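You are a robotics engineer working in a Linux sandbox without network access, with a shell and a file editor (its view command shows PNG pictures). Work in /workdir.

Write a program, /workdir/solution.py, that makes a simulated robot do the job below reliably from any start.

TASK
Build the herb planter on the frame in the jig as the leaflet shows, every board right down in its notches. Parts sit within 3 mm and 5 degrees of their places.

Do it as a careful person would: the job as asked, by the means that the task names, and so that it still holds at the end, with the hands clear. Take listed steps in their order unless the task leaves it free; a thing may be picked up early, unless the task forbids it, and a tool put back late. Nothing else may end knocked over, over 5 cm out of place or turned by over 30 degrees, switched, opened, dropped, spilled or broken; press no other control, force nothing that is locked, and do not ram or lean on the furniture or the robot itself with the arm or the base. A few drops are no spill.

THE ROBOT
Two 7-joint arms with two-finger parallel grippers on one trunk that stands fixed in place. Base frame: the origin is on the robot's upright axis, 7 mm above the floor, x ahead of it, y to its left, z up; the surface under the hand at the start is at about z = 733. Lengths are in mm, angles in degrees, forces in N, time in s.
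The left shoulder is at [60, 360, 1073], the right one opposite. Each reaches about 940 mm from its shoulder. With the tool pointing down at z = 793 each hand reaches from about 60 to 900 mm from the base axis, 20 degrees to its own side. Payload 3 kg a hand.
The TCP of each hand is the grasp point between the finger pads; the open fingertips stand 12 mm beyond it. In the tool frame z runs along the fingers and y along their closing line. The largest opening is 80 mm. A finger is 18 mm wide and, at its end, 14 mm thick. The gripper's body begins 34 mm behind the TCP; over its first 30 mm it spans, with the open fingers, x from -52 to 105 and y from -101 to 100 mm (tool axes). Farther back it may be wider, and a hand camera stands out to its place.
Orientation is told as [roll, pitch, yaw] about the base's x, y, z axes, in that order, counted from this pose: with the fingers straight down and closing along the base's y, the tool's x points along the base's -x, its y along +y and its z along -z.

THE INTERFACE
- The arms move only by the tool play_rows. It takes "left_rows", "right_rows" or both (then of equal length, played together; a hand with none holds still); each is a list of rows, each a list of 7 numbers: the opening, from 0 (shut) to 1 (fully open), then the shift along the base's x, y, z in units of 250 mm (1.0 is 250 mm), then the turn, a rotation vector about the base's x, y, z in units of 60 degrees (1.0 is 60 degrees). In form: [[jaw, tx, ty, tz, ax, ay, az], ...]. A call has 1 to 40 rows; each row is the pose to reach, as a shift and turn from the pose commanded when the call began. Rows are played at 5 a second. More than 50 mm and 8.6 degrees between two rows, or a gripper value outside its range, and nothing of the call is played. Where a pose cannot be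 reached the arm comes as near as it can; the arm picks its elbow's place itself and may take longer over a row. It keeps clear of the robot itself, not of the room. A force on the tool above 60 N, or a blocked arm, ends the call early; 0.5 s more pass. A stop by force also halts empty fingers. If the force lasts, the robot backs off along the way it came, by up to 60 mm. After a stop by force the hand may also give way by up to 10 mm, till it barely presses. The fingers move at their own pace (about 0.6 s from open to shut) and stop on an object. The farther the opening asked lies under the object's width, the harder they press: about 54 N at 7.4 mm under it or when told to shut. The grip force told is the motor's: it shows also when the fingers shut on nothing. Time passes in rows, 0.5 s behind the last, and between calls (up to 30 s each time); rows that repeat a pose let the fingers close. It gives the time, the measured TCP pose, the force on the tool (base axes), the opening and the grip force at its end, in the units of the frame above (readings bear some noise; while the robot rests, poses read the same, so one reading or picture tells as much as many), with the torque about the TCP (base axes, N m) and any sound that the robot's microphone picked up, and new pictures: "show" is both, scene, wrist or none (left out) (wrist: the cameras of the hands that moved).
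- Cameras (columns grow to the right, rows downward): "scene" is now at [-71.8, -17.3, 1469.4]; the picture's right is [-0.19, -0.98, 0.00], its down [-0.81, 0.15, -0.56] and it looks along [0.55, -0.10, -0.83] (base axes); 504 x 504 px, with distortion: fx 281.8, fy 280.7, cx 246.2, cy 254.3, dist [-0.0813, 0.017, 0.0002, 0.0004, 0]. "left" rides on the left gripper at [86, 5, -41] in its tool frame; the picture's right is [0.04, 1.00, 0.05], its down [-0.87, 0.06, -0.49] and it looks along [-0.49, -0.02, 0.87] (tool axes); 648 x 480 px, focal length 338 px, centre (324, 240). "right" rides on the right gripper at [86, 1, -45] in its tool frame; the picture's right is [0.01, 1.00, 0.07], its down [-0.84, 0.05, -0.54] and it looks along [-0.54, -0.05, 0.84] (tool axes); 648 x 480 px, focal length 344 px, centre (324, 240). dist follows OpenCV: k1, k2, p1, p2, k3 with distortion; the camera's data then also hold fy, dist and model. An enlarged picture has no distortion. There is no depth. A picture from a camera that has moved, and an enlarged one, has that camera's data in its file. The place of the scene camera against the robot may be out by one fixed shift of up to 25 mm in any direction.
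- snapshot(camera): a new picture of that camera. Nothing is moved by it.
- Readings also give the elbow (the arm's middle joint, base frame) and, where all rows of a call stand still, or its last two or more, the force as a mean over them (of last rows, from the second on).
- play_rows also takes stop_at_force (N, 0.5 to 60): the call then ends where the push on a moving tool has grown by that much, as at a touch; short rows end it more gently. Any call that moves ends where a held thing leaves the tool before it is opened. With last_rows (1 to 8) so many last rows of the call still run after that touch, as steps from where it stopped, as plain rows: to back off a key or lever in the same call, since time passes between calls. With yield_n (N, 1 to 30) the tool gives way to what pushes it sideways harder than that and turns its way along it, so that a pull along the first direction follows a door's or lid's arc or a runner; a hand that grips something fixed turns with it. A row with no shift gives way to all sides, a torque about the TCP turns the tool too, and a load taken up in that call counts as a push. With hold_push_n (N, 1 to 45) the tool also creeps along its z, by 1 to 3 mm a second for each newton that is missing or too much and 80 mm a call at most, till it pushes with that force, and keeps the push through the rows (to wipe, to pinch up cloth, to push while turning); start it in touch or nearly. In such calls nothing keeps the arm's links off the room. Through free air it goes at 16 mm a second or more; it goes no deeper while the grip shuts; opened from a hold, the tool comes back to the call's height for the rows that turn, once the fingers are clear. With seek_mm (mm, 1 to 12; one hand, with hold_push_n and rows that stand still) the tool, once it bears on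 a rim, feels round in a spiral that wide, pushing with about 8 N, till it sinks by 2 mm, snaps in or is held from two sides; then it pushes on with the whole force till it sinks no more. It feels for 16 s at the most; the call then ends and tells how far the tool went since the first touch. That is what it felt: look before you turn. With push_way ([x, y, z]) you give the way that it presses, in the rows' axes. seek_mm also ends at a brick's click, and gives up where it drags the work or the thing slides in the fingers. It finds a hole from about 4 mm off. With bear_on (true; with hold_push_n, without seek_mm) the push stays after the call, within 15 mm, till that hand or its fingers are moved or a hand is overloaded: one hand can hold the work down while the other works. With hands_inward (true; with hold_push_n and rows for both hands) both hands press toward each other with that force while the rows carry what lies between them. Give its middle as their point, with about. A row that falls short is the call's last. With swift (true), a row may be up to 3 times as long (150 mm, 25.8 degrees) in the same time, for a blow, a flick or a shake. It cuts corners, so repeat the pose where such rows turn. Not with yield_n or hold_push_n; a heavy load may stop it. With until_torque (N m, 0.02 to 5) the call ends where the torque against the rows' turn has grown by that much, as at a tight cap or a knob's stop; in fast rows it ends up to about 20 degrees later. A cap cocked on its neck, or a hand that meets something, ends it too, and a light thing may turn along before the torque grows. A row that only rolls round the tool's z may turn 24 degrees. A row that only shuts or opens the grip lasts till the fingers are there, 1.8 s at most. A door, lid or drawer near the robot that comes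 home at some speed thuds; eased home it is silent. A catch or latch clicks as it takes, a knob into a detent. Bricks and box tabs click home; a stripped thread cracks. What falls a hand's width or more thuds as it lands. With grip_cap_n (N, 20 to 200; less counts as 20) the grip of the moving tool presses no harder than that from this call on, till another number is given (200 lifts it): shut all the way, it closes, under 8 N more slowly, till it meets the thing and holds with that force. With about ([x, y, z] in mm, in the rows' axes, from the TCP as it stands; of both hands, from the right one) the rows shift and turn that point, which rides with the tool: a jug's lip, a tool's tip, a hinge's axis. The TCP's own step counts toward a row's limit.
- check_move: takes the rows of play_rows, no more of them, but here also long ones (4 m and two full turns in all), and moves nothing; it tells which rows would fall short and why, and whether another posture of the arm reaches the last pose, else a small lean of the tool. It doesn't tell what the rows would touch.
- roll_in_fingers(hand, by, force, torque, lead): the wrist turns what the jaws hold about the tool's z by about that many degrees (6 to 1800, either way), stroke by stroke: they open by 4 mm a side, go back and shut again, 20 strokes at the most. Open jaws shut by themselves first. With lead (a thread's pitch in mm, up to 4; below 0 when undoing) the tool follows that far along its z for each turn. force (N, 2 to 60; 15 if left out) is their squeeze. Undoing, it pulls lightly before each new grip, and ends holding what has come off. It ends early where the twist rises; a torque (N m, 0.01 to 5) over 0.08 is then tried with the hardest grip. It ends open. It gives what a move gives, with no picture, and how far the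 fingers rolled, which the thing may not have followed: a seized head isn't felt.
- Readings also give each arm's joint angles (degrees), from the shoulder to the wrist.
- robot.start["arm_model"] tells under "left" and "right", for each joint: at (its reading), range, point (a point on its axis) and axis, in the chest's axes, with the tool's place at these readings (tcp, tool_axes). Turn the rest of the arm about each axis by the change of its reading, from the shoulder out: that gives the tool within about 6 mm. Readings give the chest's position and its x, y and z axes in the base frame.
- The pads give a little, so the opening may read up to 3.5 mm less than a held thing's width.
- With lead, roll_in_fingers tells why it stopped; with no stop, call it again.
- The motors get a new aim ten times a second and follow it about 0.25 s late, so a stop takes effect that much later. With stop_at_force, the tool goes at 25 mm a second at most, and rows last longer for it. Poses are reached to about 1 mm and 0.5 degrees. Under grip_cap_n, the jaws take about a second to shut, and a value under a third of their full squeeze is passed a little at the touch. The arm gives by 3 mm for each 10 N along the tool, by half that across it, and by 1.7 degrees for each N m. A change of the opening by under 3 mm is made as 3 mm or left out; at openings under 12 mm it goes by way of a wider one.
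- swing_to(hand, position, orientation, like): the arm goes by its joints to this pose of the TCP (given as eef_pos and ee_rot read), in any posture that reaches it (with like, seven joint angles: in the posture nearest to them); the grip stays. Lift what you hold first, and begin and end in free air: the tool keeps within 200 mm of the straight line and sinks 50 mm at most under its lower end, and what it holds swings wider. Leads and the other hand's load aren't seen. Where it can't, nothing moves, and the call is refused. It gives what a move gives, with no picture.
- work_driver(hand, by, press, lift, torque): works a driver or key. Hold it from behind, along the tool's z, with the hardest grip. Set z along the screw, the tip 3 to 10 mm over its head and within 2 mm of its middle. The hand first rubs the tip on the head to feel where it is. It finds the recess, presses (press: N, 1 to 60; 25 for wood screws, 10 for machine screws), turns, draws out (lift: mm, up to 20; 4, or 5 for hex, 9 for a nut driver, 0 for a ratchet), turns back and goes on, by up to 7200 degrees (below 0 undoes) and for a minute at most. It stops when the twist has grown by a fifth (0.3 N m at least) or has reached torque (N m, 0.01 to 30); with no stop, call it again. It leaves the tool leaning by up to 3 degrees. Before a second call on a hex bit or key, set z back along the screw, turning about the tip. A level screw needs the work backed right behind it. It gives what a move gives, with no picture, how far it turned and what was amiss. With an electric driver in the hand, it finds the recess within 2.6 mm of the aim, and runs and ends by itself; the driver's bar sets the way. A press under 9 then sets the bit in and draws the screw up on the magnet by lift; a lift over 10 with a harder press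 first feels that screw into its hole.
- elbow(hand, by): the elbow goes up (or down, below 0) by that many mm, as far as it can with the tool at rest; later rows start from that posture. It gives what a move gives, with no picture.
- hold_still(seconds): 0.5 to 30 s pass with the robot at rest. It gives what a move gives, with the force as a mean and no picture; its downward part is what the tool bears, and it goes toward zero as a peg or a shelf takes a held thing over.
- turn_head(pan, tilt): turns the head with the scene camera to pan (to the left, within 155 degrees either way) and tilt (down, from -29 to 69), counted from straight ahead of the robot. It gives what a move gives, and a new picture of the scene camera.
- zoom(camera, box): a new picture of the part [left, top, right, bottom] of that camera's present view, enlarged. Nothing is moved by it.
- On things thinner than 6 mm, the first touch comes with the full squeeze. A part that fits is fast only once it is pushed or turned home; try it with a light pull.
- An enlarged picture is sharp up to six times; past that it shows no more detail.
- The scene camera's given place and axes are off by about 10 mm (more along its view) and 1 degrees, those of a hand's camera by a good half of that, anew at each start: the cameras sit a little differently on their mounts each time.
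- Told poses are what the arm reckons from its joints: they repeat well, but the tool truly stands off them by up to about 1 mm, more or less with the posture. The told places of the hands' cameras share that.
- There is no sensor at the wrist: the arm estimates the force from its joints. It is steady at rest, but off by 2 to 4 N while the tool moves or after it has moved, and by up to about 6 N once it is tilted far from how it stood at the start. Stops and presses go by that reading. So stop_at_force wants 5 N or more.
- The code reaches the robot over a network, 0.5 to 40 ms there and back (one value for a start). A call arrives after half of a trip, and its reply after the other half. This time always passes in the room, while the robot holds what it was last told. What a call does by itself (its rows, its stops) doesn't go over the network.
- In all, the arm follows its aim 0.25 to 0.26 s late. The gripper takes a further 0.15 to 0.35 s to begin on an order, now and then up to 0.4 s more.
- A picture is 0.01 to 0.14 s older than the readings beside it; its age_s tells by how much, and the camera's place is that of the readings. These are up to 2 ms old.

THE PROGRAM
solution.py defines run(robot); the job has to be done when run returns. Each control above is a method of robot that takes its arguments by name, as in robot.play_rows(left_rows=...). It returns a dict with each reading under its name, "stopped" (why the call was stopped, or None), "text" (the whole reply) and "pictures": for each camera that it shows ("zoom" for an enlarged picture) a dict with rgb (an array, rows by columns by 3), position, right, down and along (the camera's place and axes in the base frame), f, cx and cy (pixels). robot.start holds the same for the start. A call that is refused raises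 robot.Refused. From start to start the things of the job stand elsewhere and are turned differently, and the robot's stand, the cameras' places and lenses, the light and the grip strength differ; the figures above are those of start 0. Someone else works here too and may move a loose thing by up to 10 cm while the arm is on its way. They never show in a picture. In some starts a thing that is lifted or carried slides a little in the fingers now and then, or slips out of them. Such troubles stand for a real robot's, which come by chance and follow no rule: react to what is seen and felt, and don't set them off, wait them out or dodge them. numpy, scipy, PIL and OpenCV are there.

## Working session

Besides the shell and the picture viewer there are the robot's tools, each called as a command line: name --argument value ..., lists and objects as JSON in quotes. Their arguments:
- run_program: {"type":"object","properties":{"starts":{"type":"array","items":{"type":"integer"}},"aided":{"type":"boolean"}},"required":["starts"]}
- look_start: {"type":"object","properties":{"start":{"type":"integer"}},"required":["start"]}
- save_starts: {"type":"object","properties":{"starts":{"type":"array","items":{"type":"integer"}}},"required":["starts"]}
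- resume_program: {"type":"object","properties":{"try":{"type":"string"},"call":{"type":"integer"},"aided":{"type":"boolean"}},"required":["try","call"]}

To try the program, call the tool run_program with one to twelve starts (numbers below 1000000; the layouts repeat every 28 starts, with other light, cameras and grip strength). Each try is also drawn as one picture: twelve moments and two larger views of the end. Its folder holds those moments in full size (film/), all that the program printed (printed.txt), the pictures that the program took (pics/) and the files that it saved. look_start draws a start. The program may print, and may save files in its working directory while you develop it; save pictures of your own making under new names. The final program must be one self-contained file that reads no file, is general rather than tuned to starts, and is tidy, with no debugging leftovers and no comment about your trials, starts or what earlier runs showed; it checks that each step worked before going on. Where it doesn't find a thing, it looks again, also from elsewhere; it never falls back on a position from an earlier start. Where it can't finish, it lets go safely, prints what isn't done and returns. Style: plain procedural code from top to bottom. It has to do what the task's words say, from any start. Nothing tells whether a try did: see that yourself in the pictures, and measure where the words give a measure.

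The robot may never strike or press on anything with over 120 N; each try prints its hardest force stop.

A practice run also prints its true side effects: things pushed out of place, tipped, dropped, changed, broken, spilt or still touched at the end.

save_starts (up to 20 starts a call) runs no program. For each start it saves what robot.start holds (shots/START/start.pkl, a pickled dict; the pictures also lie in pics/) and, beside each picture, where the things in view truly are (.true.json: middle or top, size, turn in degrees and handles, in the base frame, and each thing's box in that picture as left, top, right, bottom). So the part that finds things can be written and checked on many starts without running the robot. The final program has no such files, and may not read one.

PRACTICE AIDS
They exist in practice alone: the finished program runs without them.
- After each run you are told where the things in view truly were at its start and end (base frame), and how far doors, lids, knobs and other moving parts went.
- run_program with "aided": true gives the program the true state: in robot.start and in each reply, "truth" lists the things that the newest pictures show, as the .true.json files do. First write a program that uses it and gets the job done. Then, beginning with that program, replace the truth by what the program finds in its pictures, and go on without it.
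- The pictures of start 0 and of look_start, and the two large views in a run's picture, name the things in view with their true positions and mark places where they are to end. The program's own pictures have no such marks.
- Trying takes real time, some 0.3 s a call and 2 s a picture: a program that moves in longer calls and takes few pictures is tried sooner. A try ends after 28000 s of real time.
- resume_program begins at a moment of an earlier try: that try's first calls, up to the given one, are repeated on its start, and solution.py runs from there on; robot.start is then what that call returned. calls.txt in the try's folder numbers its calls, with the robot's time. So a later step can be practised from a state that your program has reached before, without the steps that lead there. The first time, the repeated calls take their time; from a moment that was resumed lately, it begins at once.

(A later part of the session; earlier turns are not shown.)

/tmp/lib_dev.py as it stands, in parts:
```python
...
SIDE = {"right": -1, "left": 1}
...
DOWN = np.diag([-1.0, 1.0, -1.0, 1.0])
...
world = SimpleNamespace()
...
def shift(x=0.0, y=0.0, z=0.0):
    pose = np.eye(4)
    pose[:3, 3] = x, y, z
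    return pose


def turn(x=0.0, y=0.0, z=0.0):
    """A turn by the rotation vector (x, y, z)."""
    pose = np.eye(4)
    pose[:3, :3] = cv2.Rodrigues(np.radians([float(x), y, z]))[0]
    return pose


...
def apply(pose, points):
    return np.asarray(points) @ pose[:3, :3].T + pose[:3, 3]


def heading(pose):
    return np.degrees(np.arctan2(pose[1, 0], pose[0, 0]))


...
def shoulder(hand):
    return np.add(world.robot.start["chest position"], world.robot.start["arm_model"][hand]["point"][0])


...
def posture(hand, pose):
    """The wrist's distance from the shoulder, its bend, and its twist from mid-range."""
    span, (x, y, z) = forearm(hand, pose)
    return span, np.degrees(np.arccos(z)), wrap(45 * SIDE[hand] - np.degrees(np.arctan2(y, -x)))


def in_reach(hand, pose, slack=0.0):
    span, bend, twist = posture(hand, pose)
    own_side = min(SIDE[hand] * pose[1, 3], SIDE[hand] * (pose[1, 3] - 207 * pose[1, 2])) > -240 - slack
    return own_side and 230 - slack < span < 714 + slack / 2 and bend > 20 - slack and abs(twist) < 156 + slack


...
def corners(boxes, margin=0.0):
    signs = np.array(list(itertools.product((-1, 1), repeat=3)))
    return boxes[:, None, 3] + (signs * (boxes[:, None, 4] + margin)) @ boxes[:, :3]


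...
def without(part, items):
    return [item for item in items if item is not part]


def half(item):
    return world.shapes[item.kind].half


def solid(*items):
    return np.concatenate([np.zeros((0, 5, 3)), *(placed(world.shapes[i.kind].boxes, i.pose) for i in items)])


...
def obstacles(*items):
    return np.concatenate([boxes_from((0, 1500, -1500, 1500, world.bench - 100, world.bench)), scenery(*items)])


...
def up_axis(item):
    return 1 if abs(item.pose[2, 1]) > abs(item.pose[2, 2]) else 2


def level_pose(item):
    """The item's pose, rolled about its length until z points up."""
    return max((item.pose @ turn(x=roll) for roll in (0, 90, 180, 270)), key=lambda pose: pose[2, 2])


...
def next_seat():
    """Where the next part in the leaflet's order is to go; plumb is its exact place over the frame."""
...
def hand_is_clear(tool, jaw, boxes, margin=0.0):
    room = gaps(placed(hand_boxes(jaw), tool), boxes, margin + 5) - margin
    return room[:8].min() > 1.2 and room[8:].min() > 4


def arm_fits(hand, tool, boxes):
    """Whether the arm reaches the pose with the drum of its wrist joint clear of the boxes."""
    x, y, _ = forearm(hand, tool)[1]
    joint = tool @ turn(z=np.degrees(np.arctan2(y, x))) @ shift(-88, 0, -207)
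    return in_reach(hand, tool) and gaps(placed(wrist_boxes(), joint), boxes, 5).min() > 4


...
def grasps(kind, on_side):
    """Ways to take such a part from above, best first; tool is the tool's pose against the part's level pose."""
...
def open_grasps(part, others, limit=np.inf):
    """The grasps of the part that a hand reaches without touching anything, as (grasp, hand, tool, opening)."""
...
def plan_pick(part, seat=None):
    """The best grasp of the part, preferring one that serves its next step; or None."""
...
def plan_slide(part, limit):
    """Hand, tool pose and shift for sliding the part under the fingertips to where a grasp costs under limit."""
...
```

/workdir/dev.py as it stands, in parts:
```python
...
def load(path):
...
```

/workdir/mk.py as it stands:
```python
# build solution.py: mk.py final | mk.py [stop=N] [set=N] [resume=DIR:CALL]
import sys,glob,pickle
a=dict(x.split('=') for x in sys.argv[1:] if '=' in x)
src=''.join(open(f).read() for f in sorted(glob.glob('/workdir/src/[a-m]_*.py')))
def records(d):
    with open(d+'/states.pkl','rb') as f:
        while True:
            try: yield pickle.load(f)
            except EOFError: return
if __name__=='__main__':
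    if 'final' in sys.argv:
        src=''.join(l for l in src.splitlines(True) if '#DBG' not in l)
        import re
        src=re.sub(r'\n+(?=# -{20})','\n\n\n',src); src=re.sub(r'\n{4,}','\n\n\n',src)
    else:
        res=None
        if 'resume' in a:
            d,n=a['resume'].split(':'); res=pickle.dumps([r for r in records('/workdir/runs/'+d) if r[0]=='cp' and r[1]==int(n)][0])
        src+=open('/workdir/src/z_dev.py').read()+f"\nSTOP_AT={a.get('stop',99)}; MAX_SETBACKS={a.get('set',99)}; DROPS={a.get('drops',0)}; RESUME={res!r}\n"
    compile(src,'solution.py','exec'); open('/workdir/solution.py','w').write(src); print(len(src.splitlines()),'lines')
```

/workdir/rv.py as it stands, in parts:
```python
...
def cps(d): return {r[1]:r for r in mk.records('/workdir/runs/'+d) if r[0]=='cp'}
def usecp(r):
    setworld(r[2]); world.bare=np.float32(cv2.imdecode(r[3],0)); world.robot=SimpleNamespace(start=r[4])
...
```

```bash
cd /workdir && cp solution.py final_030.py && python mk.py stop=0 && cat src/g_survey.py && cat dev.py | head -60
```

```text
1780 lines


# ---------------------------------------------------------------- surveying the bench

def park(hand):
    """Takes the hand up and back to its own side, out of the other one's way, and sorts out the arm's posture."""
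    home = shift(450 if world.held[hand] else 330, 400 * SIDE[hand], 1070) @ turn(z=-60 * SIDE[hand]) @ DOWN
    above = at_height(world.aim[hand], max(world.aim[hand][2, 3], 1020))
    if apart(home, world.aim[hand])[0] > 10:
        move(hand, *[above, home] if can_follow(hand, above, home) else [above])
        if np.abs(np.subtract(world.reply[hand + "_joint angles"], PARKED_JOINTS)).max() > 50:
            swing(hand, home, PARKED_JOINTS)


def look_from(hand, x, y, turned):
    """A view with the camera high over (x, y), or as near to that as the arm reaches."""
    goal = shift(x, y, 1110) @ turned @ DOWN @ shift(*-world.bracket[hand][:3, 3])
    while posture(hand, goal)[0] > 690:
        goal = shift(*0.015 * (shoulder(hand) - goal[:3, 3])[:2]) @ goal
    move(hand, goal)
    return snap(hand)


def sweep(stations):
    """Views of the bench at these y: out along its near half, back along its far half."""
    views = []
    for hand in HANDS:
        park(hand)
    for hand, side in SIDE.items():
        ys = sorted((y for y in stations if y * side > 0), key=abs)
        near = [(470, y, turn(x=side * (10 if n % 2 else -10)) @ turn(y=25)) for n, y in enumerate(ys)]
        across = [(610, y, turn(z=-90 * side)) for y in ys]
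        far = [(820, y, turn(z=-side * min(180, 218 - abs(y) / 11)) @ turn(y=28)) for y in reversed(ys)]
        world.jaw[hand] = 62.0
        views += [look_from(hand, *place) for place in near + across[-1:] + far + across[:-1][:1]]
        park(hand)
    return views


def stations_near_jig(offset=0):
    return [y for y in range(offset - 910, 911, 140) if abs(y - world.jig.pose[1, 3]) < 600 and abs(y) < 800]


def missing_kinds():
    return [kind for kind, count in KIT.items() if len(of_kind(kind, world.built + world.loose)) < count]


def take_on(guesses, views, least):
    """Adds to the loose parts those guesses that are missing, have room, and show at least so clearly."""
    for guess in sorted(guesses, key=lambda guess: -guess.evidence):
        if guess.kind in missing_kinds():
            fit(guess, best_views(views, guess.pose, 7), scenery(*world.loose), [3] * 6, reaches=(5, 3, 3))
            if lies_flat(guess):
                guess.pose = laid_flat(guess).pose
            if guess.score > least * world.clear_score and gaps(solid(guess), obstacles(*world.loose)).min() > -3.5:
                world.loose.append(guess)
                if not lies_flat(guess) or least<.7: note('FALLEN',guess.kind,guess.pose[:3,3],guess.pose[2,:3],guess.score,guess.evidence) #DBG


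def find_missing(views):
    """Looks for the parts that are still missing, however they may lie."""
    count = -1
    while missing_kinds() and len(world.loose) > count:
        count, known = len(world.loose), world.fixed + world.built + world.loose
        lines = itertools.islice(stray_lines(views, known), 12)
        fallen = [part_along(line, kind, views, solid(*known)) for line in lines for kind in missing_kinds()]
        take_on(find_parts(views, known) + [guess for guess in fallen if guess.evidence > 40], views, 0.65)


def next_seat():
    """Where the next part in the leaflet's order is to go; plumb is its exact place over the frame."""
    places = [("slat", x, 0, 28.6, 90) for x in (-60, 0, 60)]
    for course in range(6):
        z = 28.7 + COURSE * course
        places += [("short", side * END_X, 0, z, 90) if course % 2 else ("long", 0, side * WALL_Y, z, 0) for side in (1, -1)]
    for kind, z in (("strip", 28.7 + 5.5 * COURSE), ("cap", 28.7 + 5.5 * COURSE + 17.5)):
        places += [(kind, 0, side * WALL_Y, z, 0) for side in (1, -1)]
    kind, *place, yaw = places[len(world.built)]
    pose = world.frame.pose @ shift(*np.multiply(place, world.scale)) @ turn(z=yaw)
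    seat = thing(kind, at_height(world.built[-2].pose, pose[2, 3]) if kind == "cap" else pose)
    seat.plumb = pose[:3, 3]
    return seat


def count_as_built(part):
    """Notes the part as built if it is seen down in the next seat; tells whether it is."""
    seat = next_seat()
    way, spin = difference(inverse(seat.pose) @ turned_like(part, seat.pose), np.eye(4))
    if part.kind != seat.kind or part.score < 0.35 or np.any(np.abs(way) > (2, 2, 2.8)) or np.abs(spin).max() > 3:
        return False
    world.built.append(thing(seat.kind, seat.pose @ shift(*way[:2]) @ turn(z=spin[2])))
    world.loose = without(part, world.loose)
    return True


def displaced(part, views):
    """Whether the views show that this built part is no longer in its place."""
    others = solid(*world.fixed, *without(part, world.built), *world.loose)
    seen = fit(thing(part.kind, part.pose), best_views(views, part.pose, 8), others, [1] * 6, reaches=(5, 3, 3))
    note('built',part.kind,apart(seen.pose,part.pose),seen.score,seen.evidence) #DBG
    gone = seen.score < 0.35 and seen.evidence < -25
    return gone or (seen.evidence > 30 and np.any(np.greater(apart(seen.pose, part.pose), (2.3, 3.5))))


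def take_stock(views, guesses):
    """Notes the loose parts, which of the built ones are still in place, and where the bench is bare."""
    world.loose = []
    take_on(guesses, views, 0.8)
    find_missing(views)
    sound = len(list(itertools.takewhile(lambda part: not displaced(part, views), world.built)))
    world.built, unsettled = world.built[:sound], world.built[sound:]
    if unsettled:
        take_on(unsettled, views, 0.6)
        find_missing(views)
    for part in sorted(world.loose, key=lambda part: part.pose[2, 3]):
        count_as_built(part)
    wood = wood_near_jig(views)
    for part in world.loose:
        erase(wood, part)
    world.bare = cv2.distanceTransform(cv2.medianBlur(np.uint8(wood < -0.3), 9), cv2.DIST_L2, 5) * CELL
    note('loose',[len(of_kind(k,world.loose)) for k in KIT],np.sort([p.score for p in world.loose])[:3],world.clear_score,len(world.built)) #DBG


def first_survey():
    """Calibrates the cameras and finds the bench, the jig, the leaflet and the parts."""
    middle = range(-350, 351, 140)
    views = sweep(middle)
    for further in ([], [-490, -280, -140, 140, 280]):
        views += sweep(further)
        balance_colours(views)
        calibrate(views)
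        if found := find_jig(views, wood_map(views)):
            break
    else:
        raise GiveUp("the jig was not found")
    world.jig, world.frame = found
    views += sweep(set(stations_near_jig()) - set(middle))
    world.fixed = found + (find_leaflet(views) or find_leaflet(sweep(stations_near_jig(50))))
    parts = find_parts(views, world.fixed)
    adjust(views, found + parts)
    if not parts:
        raise GiveUp("no parts were found")
    world.clear_score = np.median([ranked([part], views, scenery(*without(part, parts)))[0].score for part in parts])
    take_stock(views, parts)


def survey_again(attempt):
    """Looks over the bench again, from other places at each attempt."""
    views = sweep(stations_near_jig(50 * (attempt + 1) % 140))
    parts = find_parts(views, world.fixed + world.built)
    adjust(views, parts, [world.jig, world.frame, *world.built])
    take_stock(views, parts)
    world.just_surveyed = True


def surprising(view, part):
    """Whether the view shows, around the part, wood where none is known or bare bench where a part should be."""
    rows, columns = np.mgrid[3:view.rgb.shape[0]:6, 3:view.rgb.shape[1]:6]
    eye = camera(view)[:3, 3]
    ways = rays(view, np.column_stack([columns.ravel(), rows.ravel()])) @ camera(view)[:3, :3].T
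    points = eye + ways * (world.bench - eye[2]) / np.minimum(ways[:, 2:], -0.05)
    grown, shrunk = solid(*world.fixed, *world.built, *world.loose), solid(*world.loose)
    grown[:, 4] += 2.5
    shrunk[:, 4] -= 1.5
    wood = woodness(view)[rows, columns].ravel()
    wrong = (wood > 0.12) & ~hidden(eye, points, grown) | (wood < -0.03) & hidden(eye, points, shrunk)
    wrong &= np.all(np.abs(apply(inverse(world.jig.pose), points)[:, :2]) < (600, 380), axis=1)
    wrong &= np.all(np.abs(apply(inverse(level_pose(part)), points)[:, :2]) < (half(part)[0] + 40, 110), axis=1)
    return ndimage.binary_opening(wrong.reshape(rows.shape) & ~finger_mask(view)[rows, columns], np.ones((4, 4))).sum() > 40
import pickle,glob,numpy as np,cv2,time,sys
from mont import mont
from PIL import Image
_src=''.join(open(f).read() for f in sorted(glob.glob('/workdir/src/[a-m]_*.py')))
open('/tmp/lib_dev.py','w').write(_src)
exec(compile(_src,'/tmp/lib_dev.py','exec'))
np.set_printoptions(precision=2,suppress=True,linewidth=200)
def load(path):
    d,truth=pickle.load(open(path,'rb'))
    world.mount={h:np.eye(4) for h in HANDS}; world.mount_doubt=9.; world.grey={}; world.shapes={}
    world.robot=SimpleNamespace(start=d[0]['read'])
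    views=[]; world.reply=d[0]['read']; world.bracket={p['cam']:inverse(tool_pose(p['cam']))@told_camera(p) for p in d[1:3]}
    for p in d:
        if p['cam'] in HANDS and p['position'][1]<(520 if 'start10' in path else 400):
            views.append(make_view(p['cam'],p))
    return views,truth
def loadcal(d):
    import os
    views,truth=load(d+'/pics.pkl')
    if not os.path.exists(d+'/cal.pkl'):
        P=None; calibrate(views); balance_colours(views); z=world.bench
        pickle.dump((world.mount,world.grey,P,z),open(d+'/cal.pkl','wb'))
    world.mount,world.grey,P,world.bench=pickle.load(open(d+'/cal.pkl','rb')); world.mount_doubt=2.
    return views,truth,P
def draw(v,items,k=2,extra=None):
    im=cv2.resize(v.rgb,None,fx=k,fy=k,interpolation=cv2.INTER_CUBIC)
    for it in items:
        P,px,n=visible_edges(v,it,solid(*[o for o in items if o is not it]))
        for p in px: cv2.circle(im,tuple((((p+.5)*k-.5)*8).round().astype(int)),8,(0,255,255),-1,cv2.LINE_AA,3)
    return im[::-1,::-1].copy()
NAME={'floor slat':'slat','long notched board':'long','short notched board':'short','dowelled strip':'strip','dark cap rail':'cap'}

def sdir(s): return sorted(glob.glob(f'/workdir/runs/00[789]_start{s}'))[0]
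```

run_program --starts '[21,22]' --aided true

```text
start 21: the program ran to its end; ended at 84 s after 58 calls; force stops 0; side effects: none; picture: runs/031_start21/film.png
truly, at the start (base frame, mm): floor slat middle [936.0, -395.0, 757.0], turned -101.0 degrees; floor slat middle [810.0, -332.0, 757.0], turned 35.0 degrees; floor slat middle [568.0, -548.0, 757.0], turned -85.0 degrees; long notched board middle [684.0, 134.0, 770.0], turned -2.0 degrees; long notched board middle [500.0, -421.0, 770.0], turned 178.0 degrees; short notched board middle [616.0, -228.0, 770.0], turned -3.0 degrees; short notched board middle [640.0, -282.0, 756.0], turned -3.0 degrees; long notched board middle [467.0, 163.0, 770.0], turned -95.0 degrees; long notched board middle [703.0, 253.0, 770.0], turned -4.0 degrees; short notched board middle [590.0, -379.0, 770.0], turned 165.0 degrees; short notched board middle [674.0, 217.0, 770.0], turned 176.0 degrees; long notched board middle [610.0, -340.0, 770.0], turned -10.0 degrees; long notched board middle [698.0, 448.0, 770.0], turned 161.0 degrees; short notched board middle [685.0, 176.0, 770.0], turned 174.0 degrees; short notched board middle [715.0, -492.0, 756.0], turned 16.0 degrees; dowelled strip middle [407.0, -110.0, 767.0], turned -110.0 degrees
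truly, at the end (base frame, mm): floor slat middle [936.0, -395.0, 757.0], turned -101.0 degrees; floor slat middle [810.0, -332.0, 757.0], turned 35.0 degrees; floor slat middle [568.0, -548.0, 757.0], turned -85.0 degrees; long notched board middle [684.0, 134.0, 770.0], turned -2.0 degrees; long notched board middle [500.0, -421.0, 770.0], turned 178.0 degrees; short notched board middle [616.0, -228.0, 770.0], turned -3.0 degrees; short notched board middle [640.0, -282.0, 756.0], turned -3.0 degrees; long notched board middle [467.0, 163.0, 770.0], turned -95.0 degrees; long notched board middle [703.0, 253.0, 770.0], turned -4.0 degrees; short notched board middle [590.0, -379.0, 770.0], turned 165.0 degrees; short notched board middle [674.0, 217.0, 770.0], turned 176.0 degrees; long notched board middle [610.0, -340.0, 770.0], turned -10.0 degrees; long notched board middle [698.0, 448.0, 770.0], turned 161.0 degrees; short notched board middle [685.0, 176.0, 770.0], turned 174.0 degrees; short notched board middle [715.0, -492.0, 756.0], turned 16.0 degrees; dowelled strip middle [407.0, -110.0, 767.0], turned -110.0 degrees

start 22: the program ran to its end; ended at 73 s after 53 calls; force stops 0; side effects: none; picture: runs/031_start22/film.png
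truly, at the start (base frame, mm): floor slat middle [908.0, -567.0, 738.0], turned -87.0 degrees; floor slat middle [798.0, -420.0, 738.0], turned -75.0 degrees; floor slat middle [704.0, -674.0, 738.0], turned 129.0 degrees; long notched board middle [617.0, -393.0, 750.0], turned 177.0 degrees; long notched board middle [486.0, -232.0, 750.0], turned 71.0 degrees; short notched board middle [636.0, -340.0, 750.0], turned 5.0 degrees; short notched board middle [622.0, -519.0, 750.0], turned 174.0 degrees; long notched board middle [399.0, -177.0, 750.0], turned 104.0 degrees; long notched board middle [712.0, 127.0, 750.0], turned -2.0 degrees; short notched board middle [589.0, -463.0, 737.0], turned 169.0 degrees; short notched board middle [639.0, -5.0, 750.0], turned -10.0 degrees; long notched board middle [698.0, 179.0, 737.0], turned 173.0 degrees; long notched board middle [785.0, 276.0, 737.0], turned 12.0 degrees; short notched board middle [572.0, -557.0, 750.0], turned 3.0 degrees; short notched board middle [463.0, -610.0, 737.0], turned -12.0 degrees; dowelled strip middle [788.0, 89.0, 747.0], turned -179.0 degrees
truly, at the end (base frame, mm): floor slat middle [908.0, -567.0, 738.0], turned -87.0 degrees; floor slat middle [798.0, -420.0, 738.0], turned -75.0 degrees; floor slat middle [704.0, -674.0, 738.0], turned 129.0 degrees; long notched board middle [617.0, -393.0, 750.0], turned 177.0 degrees; long notched board middle [486.0, -232.0, 750.0], turned 71.0 degrees; short notched board middle [636.0, -340.0, 750.0], turned 5.0 degrees; short notched board middle [622.0, -519.0, 750.0], turned 174.0 degrees; long notched board middle [399.0, -177.0, 750.0], turned 104.0 degrees; long notched board middle [712.0, 127.0, 750.0], turned -2.0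 degrees; short notched board middle [589.0, -463.0, 737.0], turned 169.0 degrees; short notched board middle [639.0, -5.0, 750.0], turned -10.0 degrees; long notched board middle [698.0, 179.0, 737.0], turned 173.0 degrees; long notched board middle [785.0, 276.0, 737.0], turned 12.0 degrees; short notched board middle [572.0, -557.0, 750.0], turned 3.0 degrees; short notched board middle [463.0, -610.0, 737.0], turned -12.0 degrees; dowelled strip middle [788.0, 89.0, 747.0], turned -179.0 degrees
```

```bash
cd /workdir && cat > t54.py <<'E'
from rv import *
import dev
for run in ['031_start21','031_start22']:
    C=cps(run); r=list(C.values())[0]; usecp(r); grasps.cache_clear()
    print(run,'bench',world.bench,'scale',world.scale,'shoulder',shoulder('right'),'jig',world.jig.pose[:3,3],heading(world.jig.pose))
    print('leaflet',world.fixed[2].pose[:3,3],heading(world.fixed[2].pose)); print(corners(solid(world.fixed[2])).round())
    seat=next_seat()
    for p in world.loose:
        og=next(open_grasps(p,[seat]),None)
        print(p.kind,p.pose[:3,3],round(heading(p.pose)),og and (round(og[0].cost,2),og[1]))
    p=max(world.loose,key=lambda p:p.pose[0,3])
    t=time.time(); print(plan_pick(p),plan_slide(p,np.inf),time.time()-t)
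    others = without(p, world.loose)
    boxes, level = obstacles(*others), level_pose(p)
    length, height = half(p)[[0, up_axis(p)]]
    hand='right'
    for along, pitch in itertools.product((0, -0.75, 0.75), (15, 28, 40,50,60)):
      o=[]
      for yaw in range(-90, 181, 15):
        spot = apply(level, (along * length, 0, height))
        out = spot - shoulder(hand)
        tool = (shift(*spot) @ turn(z=np.degrees(np.arctan2(out[1], out[0])) - yaw * SIDE[hand]) @ turn(y=pitch)
                @ shift(-9, 0, 12) @ DOWN)
        o.append('%d%s%s%s'%(posture(hand,tool)[0],'R' if in_reach(hand,tool) else '-','A' if arm_fits(hand,tool,boxes) else '-','C' if hand_is_clear(tool,0,boxes,2) else '-'))
      print(along,pitch,*o)
E
python t54.py; grep -n "def find_leaflet" -A45 src/f_find.py
```

```text
031_start21 bench 749.2567415125444 scale 1.049563248596706 shoulder [  59.8 -360.  1073. ] jig [674.89 -53.43 749.26] -95.70100777175494
leaflet [929.38 -79.04 750.76] -97.80993173290845
[[[ 957.  119.  751.]
  [1149.   93. 1101.]
  [1009.  112.  722.]
  [1201.   86. 1071.]
  [ 898. -307.  751.]
  [1090. -333. 1101.]
  [ 950. -314.  722.]
  [1142. -340. 1072.]]]
long [ 500.93 -421.43  769.93] 178 (np.float64(1.29), 'right')
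long [703.6  253.44 769.93] 176 (np.float64(1.29), 'left')
long [684.65 134.57 769.93] 178 (np.float64(1.29), 'right')
long [467.12 163.31 769.93] 86 (np.float64(1.29), 'right')
short [674.38 217.25 769.93] 176 (np.float64(1.18), 'left')
long [697.63 449.03 769.93] 161 (np.float64(1.29), 'left')
long [ 610.97 -339.76  769.93] 170 (np.float64(1.29), 'right')
short [ 641.02 -282.19  756.6 ] 177 (np.float64(1.79), 'right')
short [ 590.99 -378.66  769.93] 165 (np.float64(1.18), 'right')
short [685.3  176.17 769.93] 174 (np.float64(1.18), 'left')
short [ 616.63 -228.17  769.93] 177 (np.float64(1.18), 'left')
cap [846.67 -15.43 757.65] 83 (np.float64(5.62), 'right')
strip [ 407.75 -110.37  759.44] 70 (np.float64(1.3), 'right')
short [ 715.63 -491.49  756.6 ] 16 (np.float64(1.79), 'right')
strip [712.85 292.55 759.44] 172 (np.float64(1.3), 'left')
cap [889.2  -74.66 757.65] 84 None
slat [ 937.13 -394.14  757.65] 79 None
slat [ 811.38 -332.12  757.65] 35 (np.float64(1.4), 'right')
slat [ 568.96 -547.89  757.65] 95 (np.float64(1.4), 'right')
None None 0.08334231376647949
0 15 796--- 808--- 819--- 829--- 837--- 842--- 843--- 842--- 837--- 829--- 819--- 808--- 796--- 785--- 774--- 765--- 759--- 755--- 753---
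0 28 802--- 826--C 849--C 869--- 884--- 894--- 897--- 894--- 884--- 869--- 849--- 826--- 802--- 779--- 758--- 742--- 730--- 723--- 721---
0 40 810--C 844--C 877--C 906--C 928--- 942--- 947--- 942--- 928--- 906--- 877--- 844--- 810--- 778--- 749--- 727--- 713RA- 706--- 702---
0 50 819--C 861--C 901--C 936--C 964--- 981--- 987--- 981--- 964--- 936--- 901--- 861--- 819--- 780--- 745--- 719--- 704R-- 697--- 697--C
0 60 830--C 878--C 924--C 965--C 997--C 1018--- 1025--- 1018--- 997--- 965--- 924--- 878--- 830--- 784--- 744--- 715--- 700R-- 696--- 701--C
-0.75 15 792--C 804--C 815--C 825--C 832--C 837--C 839--C 837--- 832--C 825--C 815--C 804--C 792--C 780--C 770--- 761--- 754--- 750--C 749--C
-0.75 28 797--C 821--C 844--C 864--C 880--C 889--C 893--C 889--- 880--- 864--- 844--- 821--- 797--- 774--- 754--- 737--- 726--- 719--C 716--C
-0.75 40 806--C 840--C 873--C 901--C 924--C 938--C 943--C 938--- 924--- 901--- 873--- 840--- 806--- 773--- 745--- 722--- 709RA- 701--C 698--C
-0.75 50 815--C 857--C 897--C 932--C 959--C 977--C 983--C 977--- 959--- 932--- 897--- 857--- 815--- 775--- 741--- 715--- 701R-- 693--C 693--C
-0.75 60 826--C 874--C 920--C 961--C 993--C 1013--C 1020--C 1013--- 993--- 961--- 920--- 874--- 826--- 780--- 740--- 712R-- 697RA- 692--C 697--C
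0.75 15 802--- 814--- 825--- 835--- 843--- 848--- 849--- 848--- 843--- 835--- 825--- 814--- 802--- 791--- 780--- 771--- 765--- 761--- 759---
0.75 28 808--- 832--- 854--- 874--- 890--- 900--- 903--- 900--- 890--- 874--- 854--- 832--- 808--- 785--- 764--- 748--- 736--- 729--- 727---
0.75 40 816--- 850--- 883--C 912--- 934--- 948--- 953--- 948--- 934--- 912--- 883--- 850--- 816--- 783--- 755--- 733--- 718--- 711--- 708---
0.75 50 825--- 867--C 907--C 942--- 969--- 987--- 993--- 987--- 969--- 942--- 907--- 867--- 825--- 785--- 751--- 725--- 709R-- 703--- 702--C
0.75 60 836--C 884--C 930--C 971--C 1003--- 1024--- 1031--- 1024--- 1003--- 971--- 930--- 884--- 836--- 790--- 750--- 721--- 704R-- 702--- 706--C
031_start22 bench 730.9818827916373 scale 0.983954393702475 shoulder [  60.  -360.  1073.1] jig [ 666.88 -182.64  730.98] -96.50250193711175
leaflet [ 926.85 -211.81  733.75] -97.42885909605087
[[[ 951.  -29.  734.]
  [1143.  -54. 1084.]
  [1003.  -36.  705.]
  [1195.  -61. 1055.]
  [ 897. -438.  734.]
  [1090. -463. 1084.]
  [ 949. -445.  705.]
  [1142. -470. 1054.]]]
long [711.94 127.9  750.37] 178 (np.float64(1.27), 'right')
long [ 398.88 -177.17  750.37] 104 (np.float64(1.27), 'right')
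long [ 616.92 -393.06  750.37] 177 (np.float64(1.27), 'right')
short [638.63  -4.6  750.37] 171 (np.float64(1.18), 'right')
long [785.37 276.92 737.87] 12 (np.float64(2.18), 'left')
long [ 485.93 -231.95  750.37] 71 (np.float64(1.27), 'right')
short [ 571.97 -557.14  750.37] 3 (np.float64(1.18), 'right')
short [ 463.02 -610.1   737.87] 168 (np.float64(1.95), 'right')
long [697.79 179.64 737.87] 173 (np.float64(2.18), 'left')
short [ 621.51 -518.88  750.37] 174 (np.float64(1.18), 'right')
short [ 636.41 -340.32  750.37] 5 (np.float64(1.18), 'right')
short [ 588.82 -462.72  737.87] 169 (np.float64(1.95), 'right')
strip [787.63  89.99 740.53] 1 (np.float64(1.39), 'left')
slat [ 703.76 -673.78  738.85] 129 (np.float64(1.51), 'right')
cap [ 887.62 -211.    738.85] 84 None
cap [ 821.95 -217.15  738.85] 79 (np.float64(1.8), 'right')
strip [646.26  58.78 740.53] 154 (np.float64(1.39), 'right')
slat [ 908.66 -566.51  738.85] 93 None
slat [ 797.75 -420.36  738.85] 105 (np.float64(1.51), 'right')
None None 0.07864022254943848
0 15 794--C 806--C 817--C 827--C 834--C 839--C 841--C 839--C 834--C 827--C 817--C 806--C 794--C 783--C 772--C 764--C 757--C 754--C 752--C
0 28 800--C 824--C 846--C 866--C 881--C 891--C 894--C 891--C 881--- 866--- 846--- 824--- 800--- 777--- 757--- 741--- 730--C 723--C 721--C
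0 40 809--C 843--C 875--C 903--C 925--C 939--C 944--C 939--C 925--- 903--- 875--- 843--- 809--- 777--- 749--- 727--- 714--- 706--C 704--C
0 50 819--C 860--C 899--C 934--C 961--C 979--C 985--C 979--C 961--- 934--- 899--- 860--- 819--- 779--- 745--- 720--- 705R-- 699--C 699--C
0 60 830--C 878--C 923--C 964--C 995--C 1016--C 1023--C 1016--C 995--- 964--- 923--- 878--- 830--- 784--- 745--- 716--- 701R-- 699--C 704--C
-0.75 15 804--C 816--C 827--C 837--C 845--C 849--C 851--C 849--C 845--C 837--C 827--C 816--C 804--C 793--C 783--C 774--C 768--C 764--C 762--C
-0.75 28 810--C 834--C 856--C 876--C 892--C 901--C 905--C 901--C 892--C 876--- 856--- 834--- 810--- 788--C 767--C 751--C 740--C 733--C 731--C
-0.75 40 819--C 853--C 885--C 914--C 936--C 950--C 955--C 950--C 936--C 914--- 885--- 853--- 819--- 787--- 759--- 737--C 723--C 716--C 713--C
-0.75 50 829--C 870--C 909--C 944--C 971--C 989--C 995--C 989--C 971--C 944--- 909--- 870--- 829--- 789--- 755--- 730--C 714--C 709--C 709--C
-0.75 60 840--C 887--C 933--C 974--C 1005--C 1026--C 1033--C 1026--C 1005--C 974--- 933--- 887--- 840--- 794--- 755--- 726--- 710R-C 709--C 714--C
0.75 15 785--- 797--C 808--C 818--C 825--- 830--- 832--- 830--- 825--C 818--C 808--C 797--C 785--- 774--- 763--- 755--- 749--- 745--- 743---
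0.75 28 791--C 815--C 837--C 857--C 872--C 882--- 885--- 882--- 872--- 857--- 837--- 815--- 791--- 769--- 748--- 732--- 721--- 714--- 712RA-
0.75 40 800--C 834--C 866--C 894--C 916--C 930--- 935--- 930--- 916--- 894--- 866--- 834--- 800--- 768--- 740--- 718--- 706RA- 698--- 695--C
0.75 50 810--C 851--C 891--C 925--C 952--C 970--- 976--- 970--- 952--- 925--- 891--- 851--- 810--- 770--- 736--- 712R-- 698RA- 690--- 691--C
0.75 60 821--C 869--C 914--C 955--C 986--C 1007--- 1014--- 1007--- 986--- 955--- 914--- 869--- 821--- 776--- 736--- 709R-- 695RA- 691--- 696--C
125:def find_leaflet(views):
126-    """The white card that leans back behind the jig, found by its foot on the bench."""
127-    def darkness(view):
128-        blue, red = view.smooth[..., 2], redness(view)
129-        return np.median(blue[red < np.percentile(red, 25)]) / (blue + 1)
130-
131-    def white_beside(line, y):
132-        return sample(white, cells(apply(line @ shift(y=y), np.outer(along, (1, 0, 0)))))
133-
134-    white = np.clip(np.nan_to_num(0.8 - carve(views, darkness, 2)) / 0.3, 0, 1) * (carve(views, redness, 2) < 0.15)
135-    along = np.arange(-480, 480, CELL)
136-    lines = (world.jig.pose @ shift(0, y, 2) @ turn(z=yaw / 2) for y in range(150, 420, 2) for yaw in range(-24, 25))
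137-    foot = max(lines, key=lambda line: np.sum(white_beside(line, 2) - white_beside(line, -2)))
138-    runs = ndimage.label(ndimage.median_filter(white_beside(foot, 5), 5) > 0.5)[0]
139-    card = max((along[runs == n + 1] for n in range(runs.max())), key=len, default=[])
140-    if len(card) * CELL < 250:
141-        return []
142-    world.shapes["leaflet"] = make_shape([block(card[0], card[-1], 0, 60, 0, 400)], (0, 0, 0), 1.0)
143-    return [thing("leaflet", foot @ turn(x=-LEAFLET_LEAN))]
144-
145-
146-# ---------------------------------------------------------------- finding parts that lean or lie on other things
147-
148-def stray_edges(view, known):
149-    """The longest straight edges of wood in the view that none of the known things explains, as pairs of rays."""
150-    detector, wood = cv2.createLineSegmentDetector(), woodness(view)
151-    images = view.rgb[..., 0], np.uint8(np.clip(128 + 300 * wood, 0, 255))
152-    ends = np.concatenate([detector.detect(np.ascontiguousarray(image))[0] for image in images]).reshape(-1, 2, 2)
153-    ends = ends[np.linalg.norm(ends[:, 1] - ends[:, 0], axis=1) > 22]
154-    stray = cv2.dilate(np.uint8(wood > 0.06), np.ones((7, 7)))
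155-    stray[finger_mask(view) | silhouette(view, solid(*of_kind("leaflet", known)))] = 0
156-    for item in known:
157-        pixels, depth = project(view, apply(item.pose, world.shapes[item.kind].edges))
158-        cv2.polylines(stray, list(pixels[depth.min(axis=1) > 30].round().astype(np.int32)), False, 0, 2)
159-    along = np.linspace(0, 1, 12)[:, None]
160-    ends = ends[sample(stray, ends[:, :1] * (1 - along) + ends[:, 1:] * along).mean(axis=1) > 0.4]
161-    ends = ends[np.argsort(np.linalg.norm(ends[:, 1] - ends[:, 0], axis=1))[-50:]]
162-    return rays(view, ends.reshape(-1, 2)).reshape(-1, 2, 3) @ camera(view)[:3, :3].T
163-
164-
165-def stray_lines(views, known):
166-    """Lines in space, as their two ends, on which stray edges of several views agree; the surest first."""
167-    edges = [stray_edges(view, known) for view in views]
168-    owner = np.repeat(np.arange(len(views)), [len(pairs) for pairs in edges])
169-    edges, eyes = np.concatenate(edges), np.array([camera(view)[:3, 3] for view in views])[owner]
170-    ahead, along = edges.mean(axis=1), (edges[:, 1] - edges[:, 0]) / 2
```

```bash
cd /workdir && ls shots shots/0 shots/0/pics; for f in shots/3/pics/*.true.json; do python -c "
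import json,sys
d=json.load(open('$f')); print(type(d), len(d)); 
T=d if isinstance(d,list) else d.get('things',d)
for t in T: print(t if not isinstance(t,dict) else (t['name'],t.get('centre'),t.get('size'),t.get('turn',t.get('yaw'))))
"; done | head -70; cat fk.py | head -40
```

```text
shots:
0
1
10
100
101
102
103
11
112
113
12
13
14
15
16
17
18
19
2
28
3
30
31
32
33
34
35
36
37
38
39
4
40
41
42
43
44
45
46
47
5
56
57
58
59
6
60
61
62
63
64
65
66
67
68
69
7
70
71
72
73
74
75
8
84
85
86
87
88
89
9
90
91
92
93
94
95
96
97
98
99

shots/0:
pics
start.pkl

shots/0/pics:
000_left.json
000_left.png
000_left.true.json
000_right.json
000_right.png
000_right.true.json
000_scene.json
000_scene.png
000_scene.true.json
<class 'dict'> 2
('floor slat', [903.0, -361.0, 742.0], [89.0, 39.0, 15.0], 89.0)
('floor slat', [845.0, -493.0, 742.0], [89.0, 39.0, 15.0], 58.0)
('floor slat', [665.0, -648.0, 742.0], [89.0, 39.0, 15.0], -112.0)
('long notched board', [649.0, -496.0, 753.0], [231.0, 13.0, 38.0], -174.0)
('long notched board', [768.0, 123.0, 753.0], [231.0, 13.0, 38.0], -9.0)
('short notched board', [608.0, -317.0, 753.0], [154.0, 13.0, 38.0], 7.0)
('short notched board', [631.0, -270.0, 753.0], [154.0, 13.0, 38.0], -3.0)
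('long notched board', [524.0, -152.0, 753.0], [231.0, 13.0, 38.0], 93.0)
('long notched board', [665.0, 210.0, 753.0], [231.0, 13.0, 38.0], -2.0)
('short notched board', [548.0, -370.0, 753.0], [154.0, 13.0, 38.0], 13.0)
('short notched board', [774.0, -372.0, 753.0], [154.0, 13.0, 38.0], 21.0)
('long notched board', [614.0, 45.0, 753.0], [231.0, 13.0, 38.0], -170.0)
('long notched board', [584.0, 305.0, 741.0], [231.0, 13.0, 38.0], 6.0)
('short notched board', [557.0, -451.0, 753.0], [154.0, 13.0, 38.0], 8.0)
('short notched board', [654.0, 84.0, 753.0], [154.0, 13.0, 38.0], -172.0)
('dowelled strip', [670.0, 264.0, 751.0], [231.0, 13.0, 33.0], -176.0)
<class 'dict'> 2
('floor slat', [903.0, -361.0, 742.0], [89.0, 39.0, 15.0], 89.0)
('floor slat', [845.0, -493.0, 742.0], [89.0, 39.0, 15.0], 58.0)
('floor slat', [665.0, -648.0, 742.0], [89.0, 39.0, 15.0], -112.0)
('long notched board', [649.0, -496.0, 753.0], [231.0, 13.0, 38.0], -174.0)
('long notched board', [768.0, 123.0, 753.0], [231.0, 13.0, 38.0], -9.0)
('short notched board', [608.0, -317.0, 753.0], [154.0, 13.0, 38.0], 7.0)
('short notched board', [631.0, -270.0, 753.0], [154.0, 13.0, 38.0], -3.0)
('long notched board', [524.0, -152.0, 753.0], [231.0, 13.0, 38.0], 93.0)
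('long notched board', [665.0, 210.0, 753.0], [231.0, 13.0, 38.0], -2.0)
('short notched board', [548.0, -370.0, 753.0], [154.0, 13.0, 38.0], 13.0)
('short notched board', [774.0, -372.0, 753.0], [154.0, 13.0, 38.0], 21.0)
('long notched board', [614.0, 45.0, 753.0], [231.0, 13.0, 38.0], -170.0)
('long notched board', [584.0, 305.0, 741.0], [231.0, 13.0, 38.0], 6.0)
('short notched board', [557.0, -451.0, 753.0], [154.0, 13.0, 38.0], 8.0)
('short notched board', [654.0, 84.0, 753.0], [154.0, 13.0, 38.0], -172.0)
('dowelled strip', [670.0, 264.0, 751.0], [231.0, 13.0, 33.0], -176.0)
<class 'dict'> 2
('floor slat', [903.0, -361.0, 742.0], [89.0, 39.0, 15.0], 89.0)
('floor slat', [845.0, -493.0, 742.0], [89.0, 39.0, 15.0], 58.0)
('floor slat', [665.0, -648.0, 742.0], [89.0, 39.0, 15.0], -112.0)
('long notched board', [649.0, -496.0, 753.0], [231.0, 13.0, 38.0], -174.0)
('long notched board', [768.0, 123.0, 753.0], [231.0, 13.0, 38.0], -9.0)
('short notched board', [608.0, -317.0, 753.0], [154.0, 13.0, 38.0], 7.0)
('short notched board', [631.0, -270.0, 753.0], [154.0, 13.0, 38.0], -3.0)
('long notched board', [524.0, -152.0, 753.0], [231.0, 13.0, 38.0], 93.0)
('long notched board', [665.0, 210.0, 753.0], [231.0, 13.0, 38.0], -2.0)
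('short notched board', [548.0, -370.0, 753.0], [154.0, 13.0, 38.0], 13.0)
('short notched board', [774.0, -372.0, 753.0], [154.0, 13.0, 38.0], 21.0)
('long notched board', [614.0, 45.0, 753.0], [231.0, 13.0, 38.0], -170.0)
('long notched board', [584.0, 305.0, 741.0], [231.0, 13.0, 38.0], 6.0)
('short notched board', [557.0, -451.0, 753.0], [154.0, 13.0, 38.0], 8.0)
('short notched board', [654.0, 84.0, 753.0], [154.0, 13.0, 38.0], -172.0)
('dowelled strip', [670.0, 264.0, 751.0], [231.0, 13.0, 33.0], -176.0)
from rv import *
def fk(m,q):
    T=np.eye(4)
    for a,p,ax,qq in zip(m['at'],m['point'],m['axis'],q):
        T=T@shift(*p)@turn(*(np.array(ax)*(qq-a)))@shift(*-np.array(p))
    E=np.eye(4); E[:3,:3]=np.array(m['tool_axes']).T; E[:3,3]=m['tcp']
    return shift(z=1073)@T@E
def ik(m,goal,q):
    f=lambda x: np.r_[np.concatenate(difference(fk(m,x),goal)),0.05*x[2]]
    return least_squares(f,q).x
if __name__=='__main__':
    C=cps('015_start4'); usecp(C[min(C)])
    for h in HANDS:
        m=world.robot.start['arm_model'][h]
        home = shift(330, 400 * SIDE[h], 1070) @ turn(z=-60 * SIDE[h]) @ DOWN
        q=ik(m,home,np.array(m['at'])); print(h,q,m['range'])
        st=shift(460, 0, world.bench + 190) @ turn(x=-45 * SIDE[h])
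        for p in (0,20,40):
          for yaw in (0,180):
            t=st@turn(z=yaw)@shift(z=15)@turn(y=p)@DOWN
            print(p,yaw,in_reach(h,t),ik(m,t,q),lean_and_twist(h,t)[2])
```

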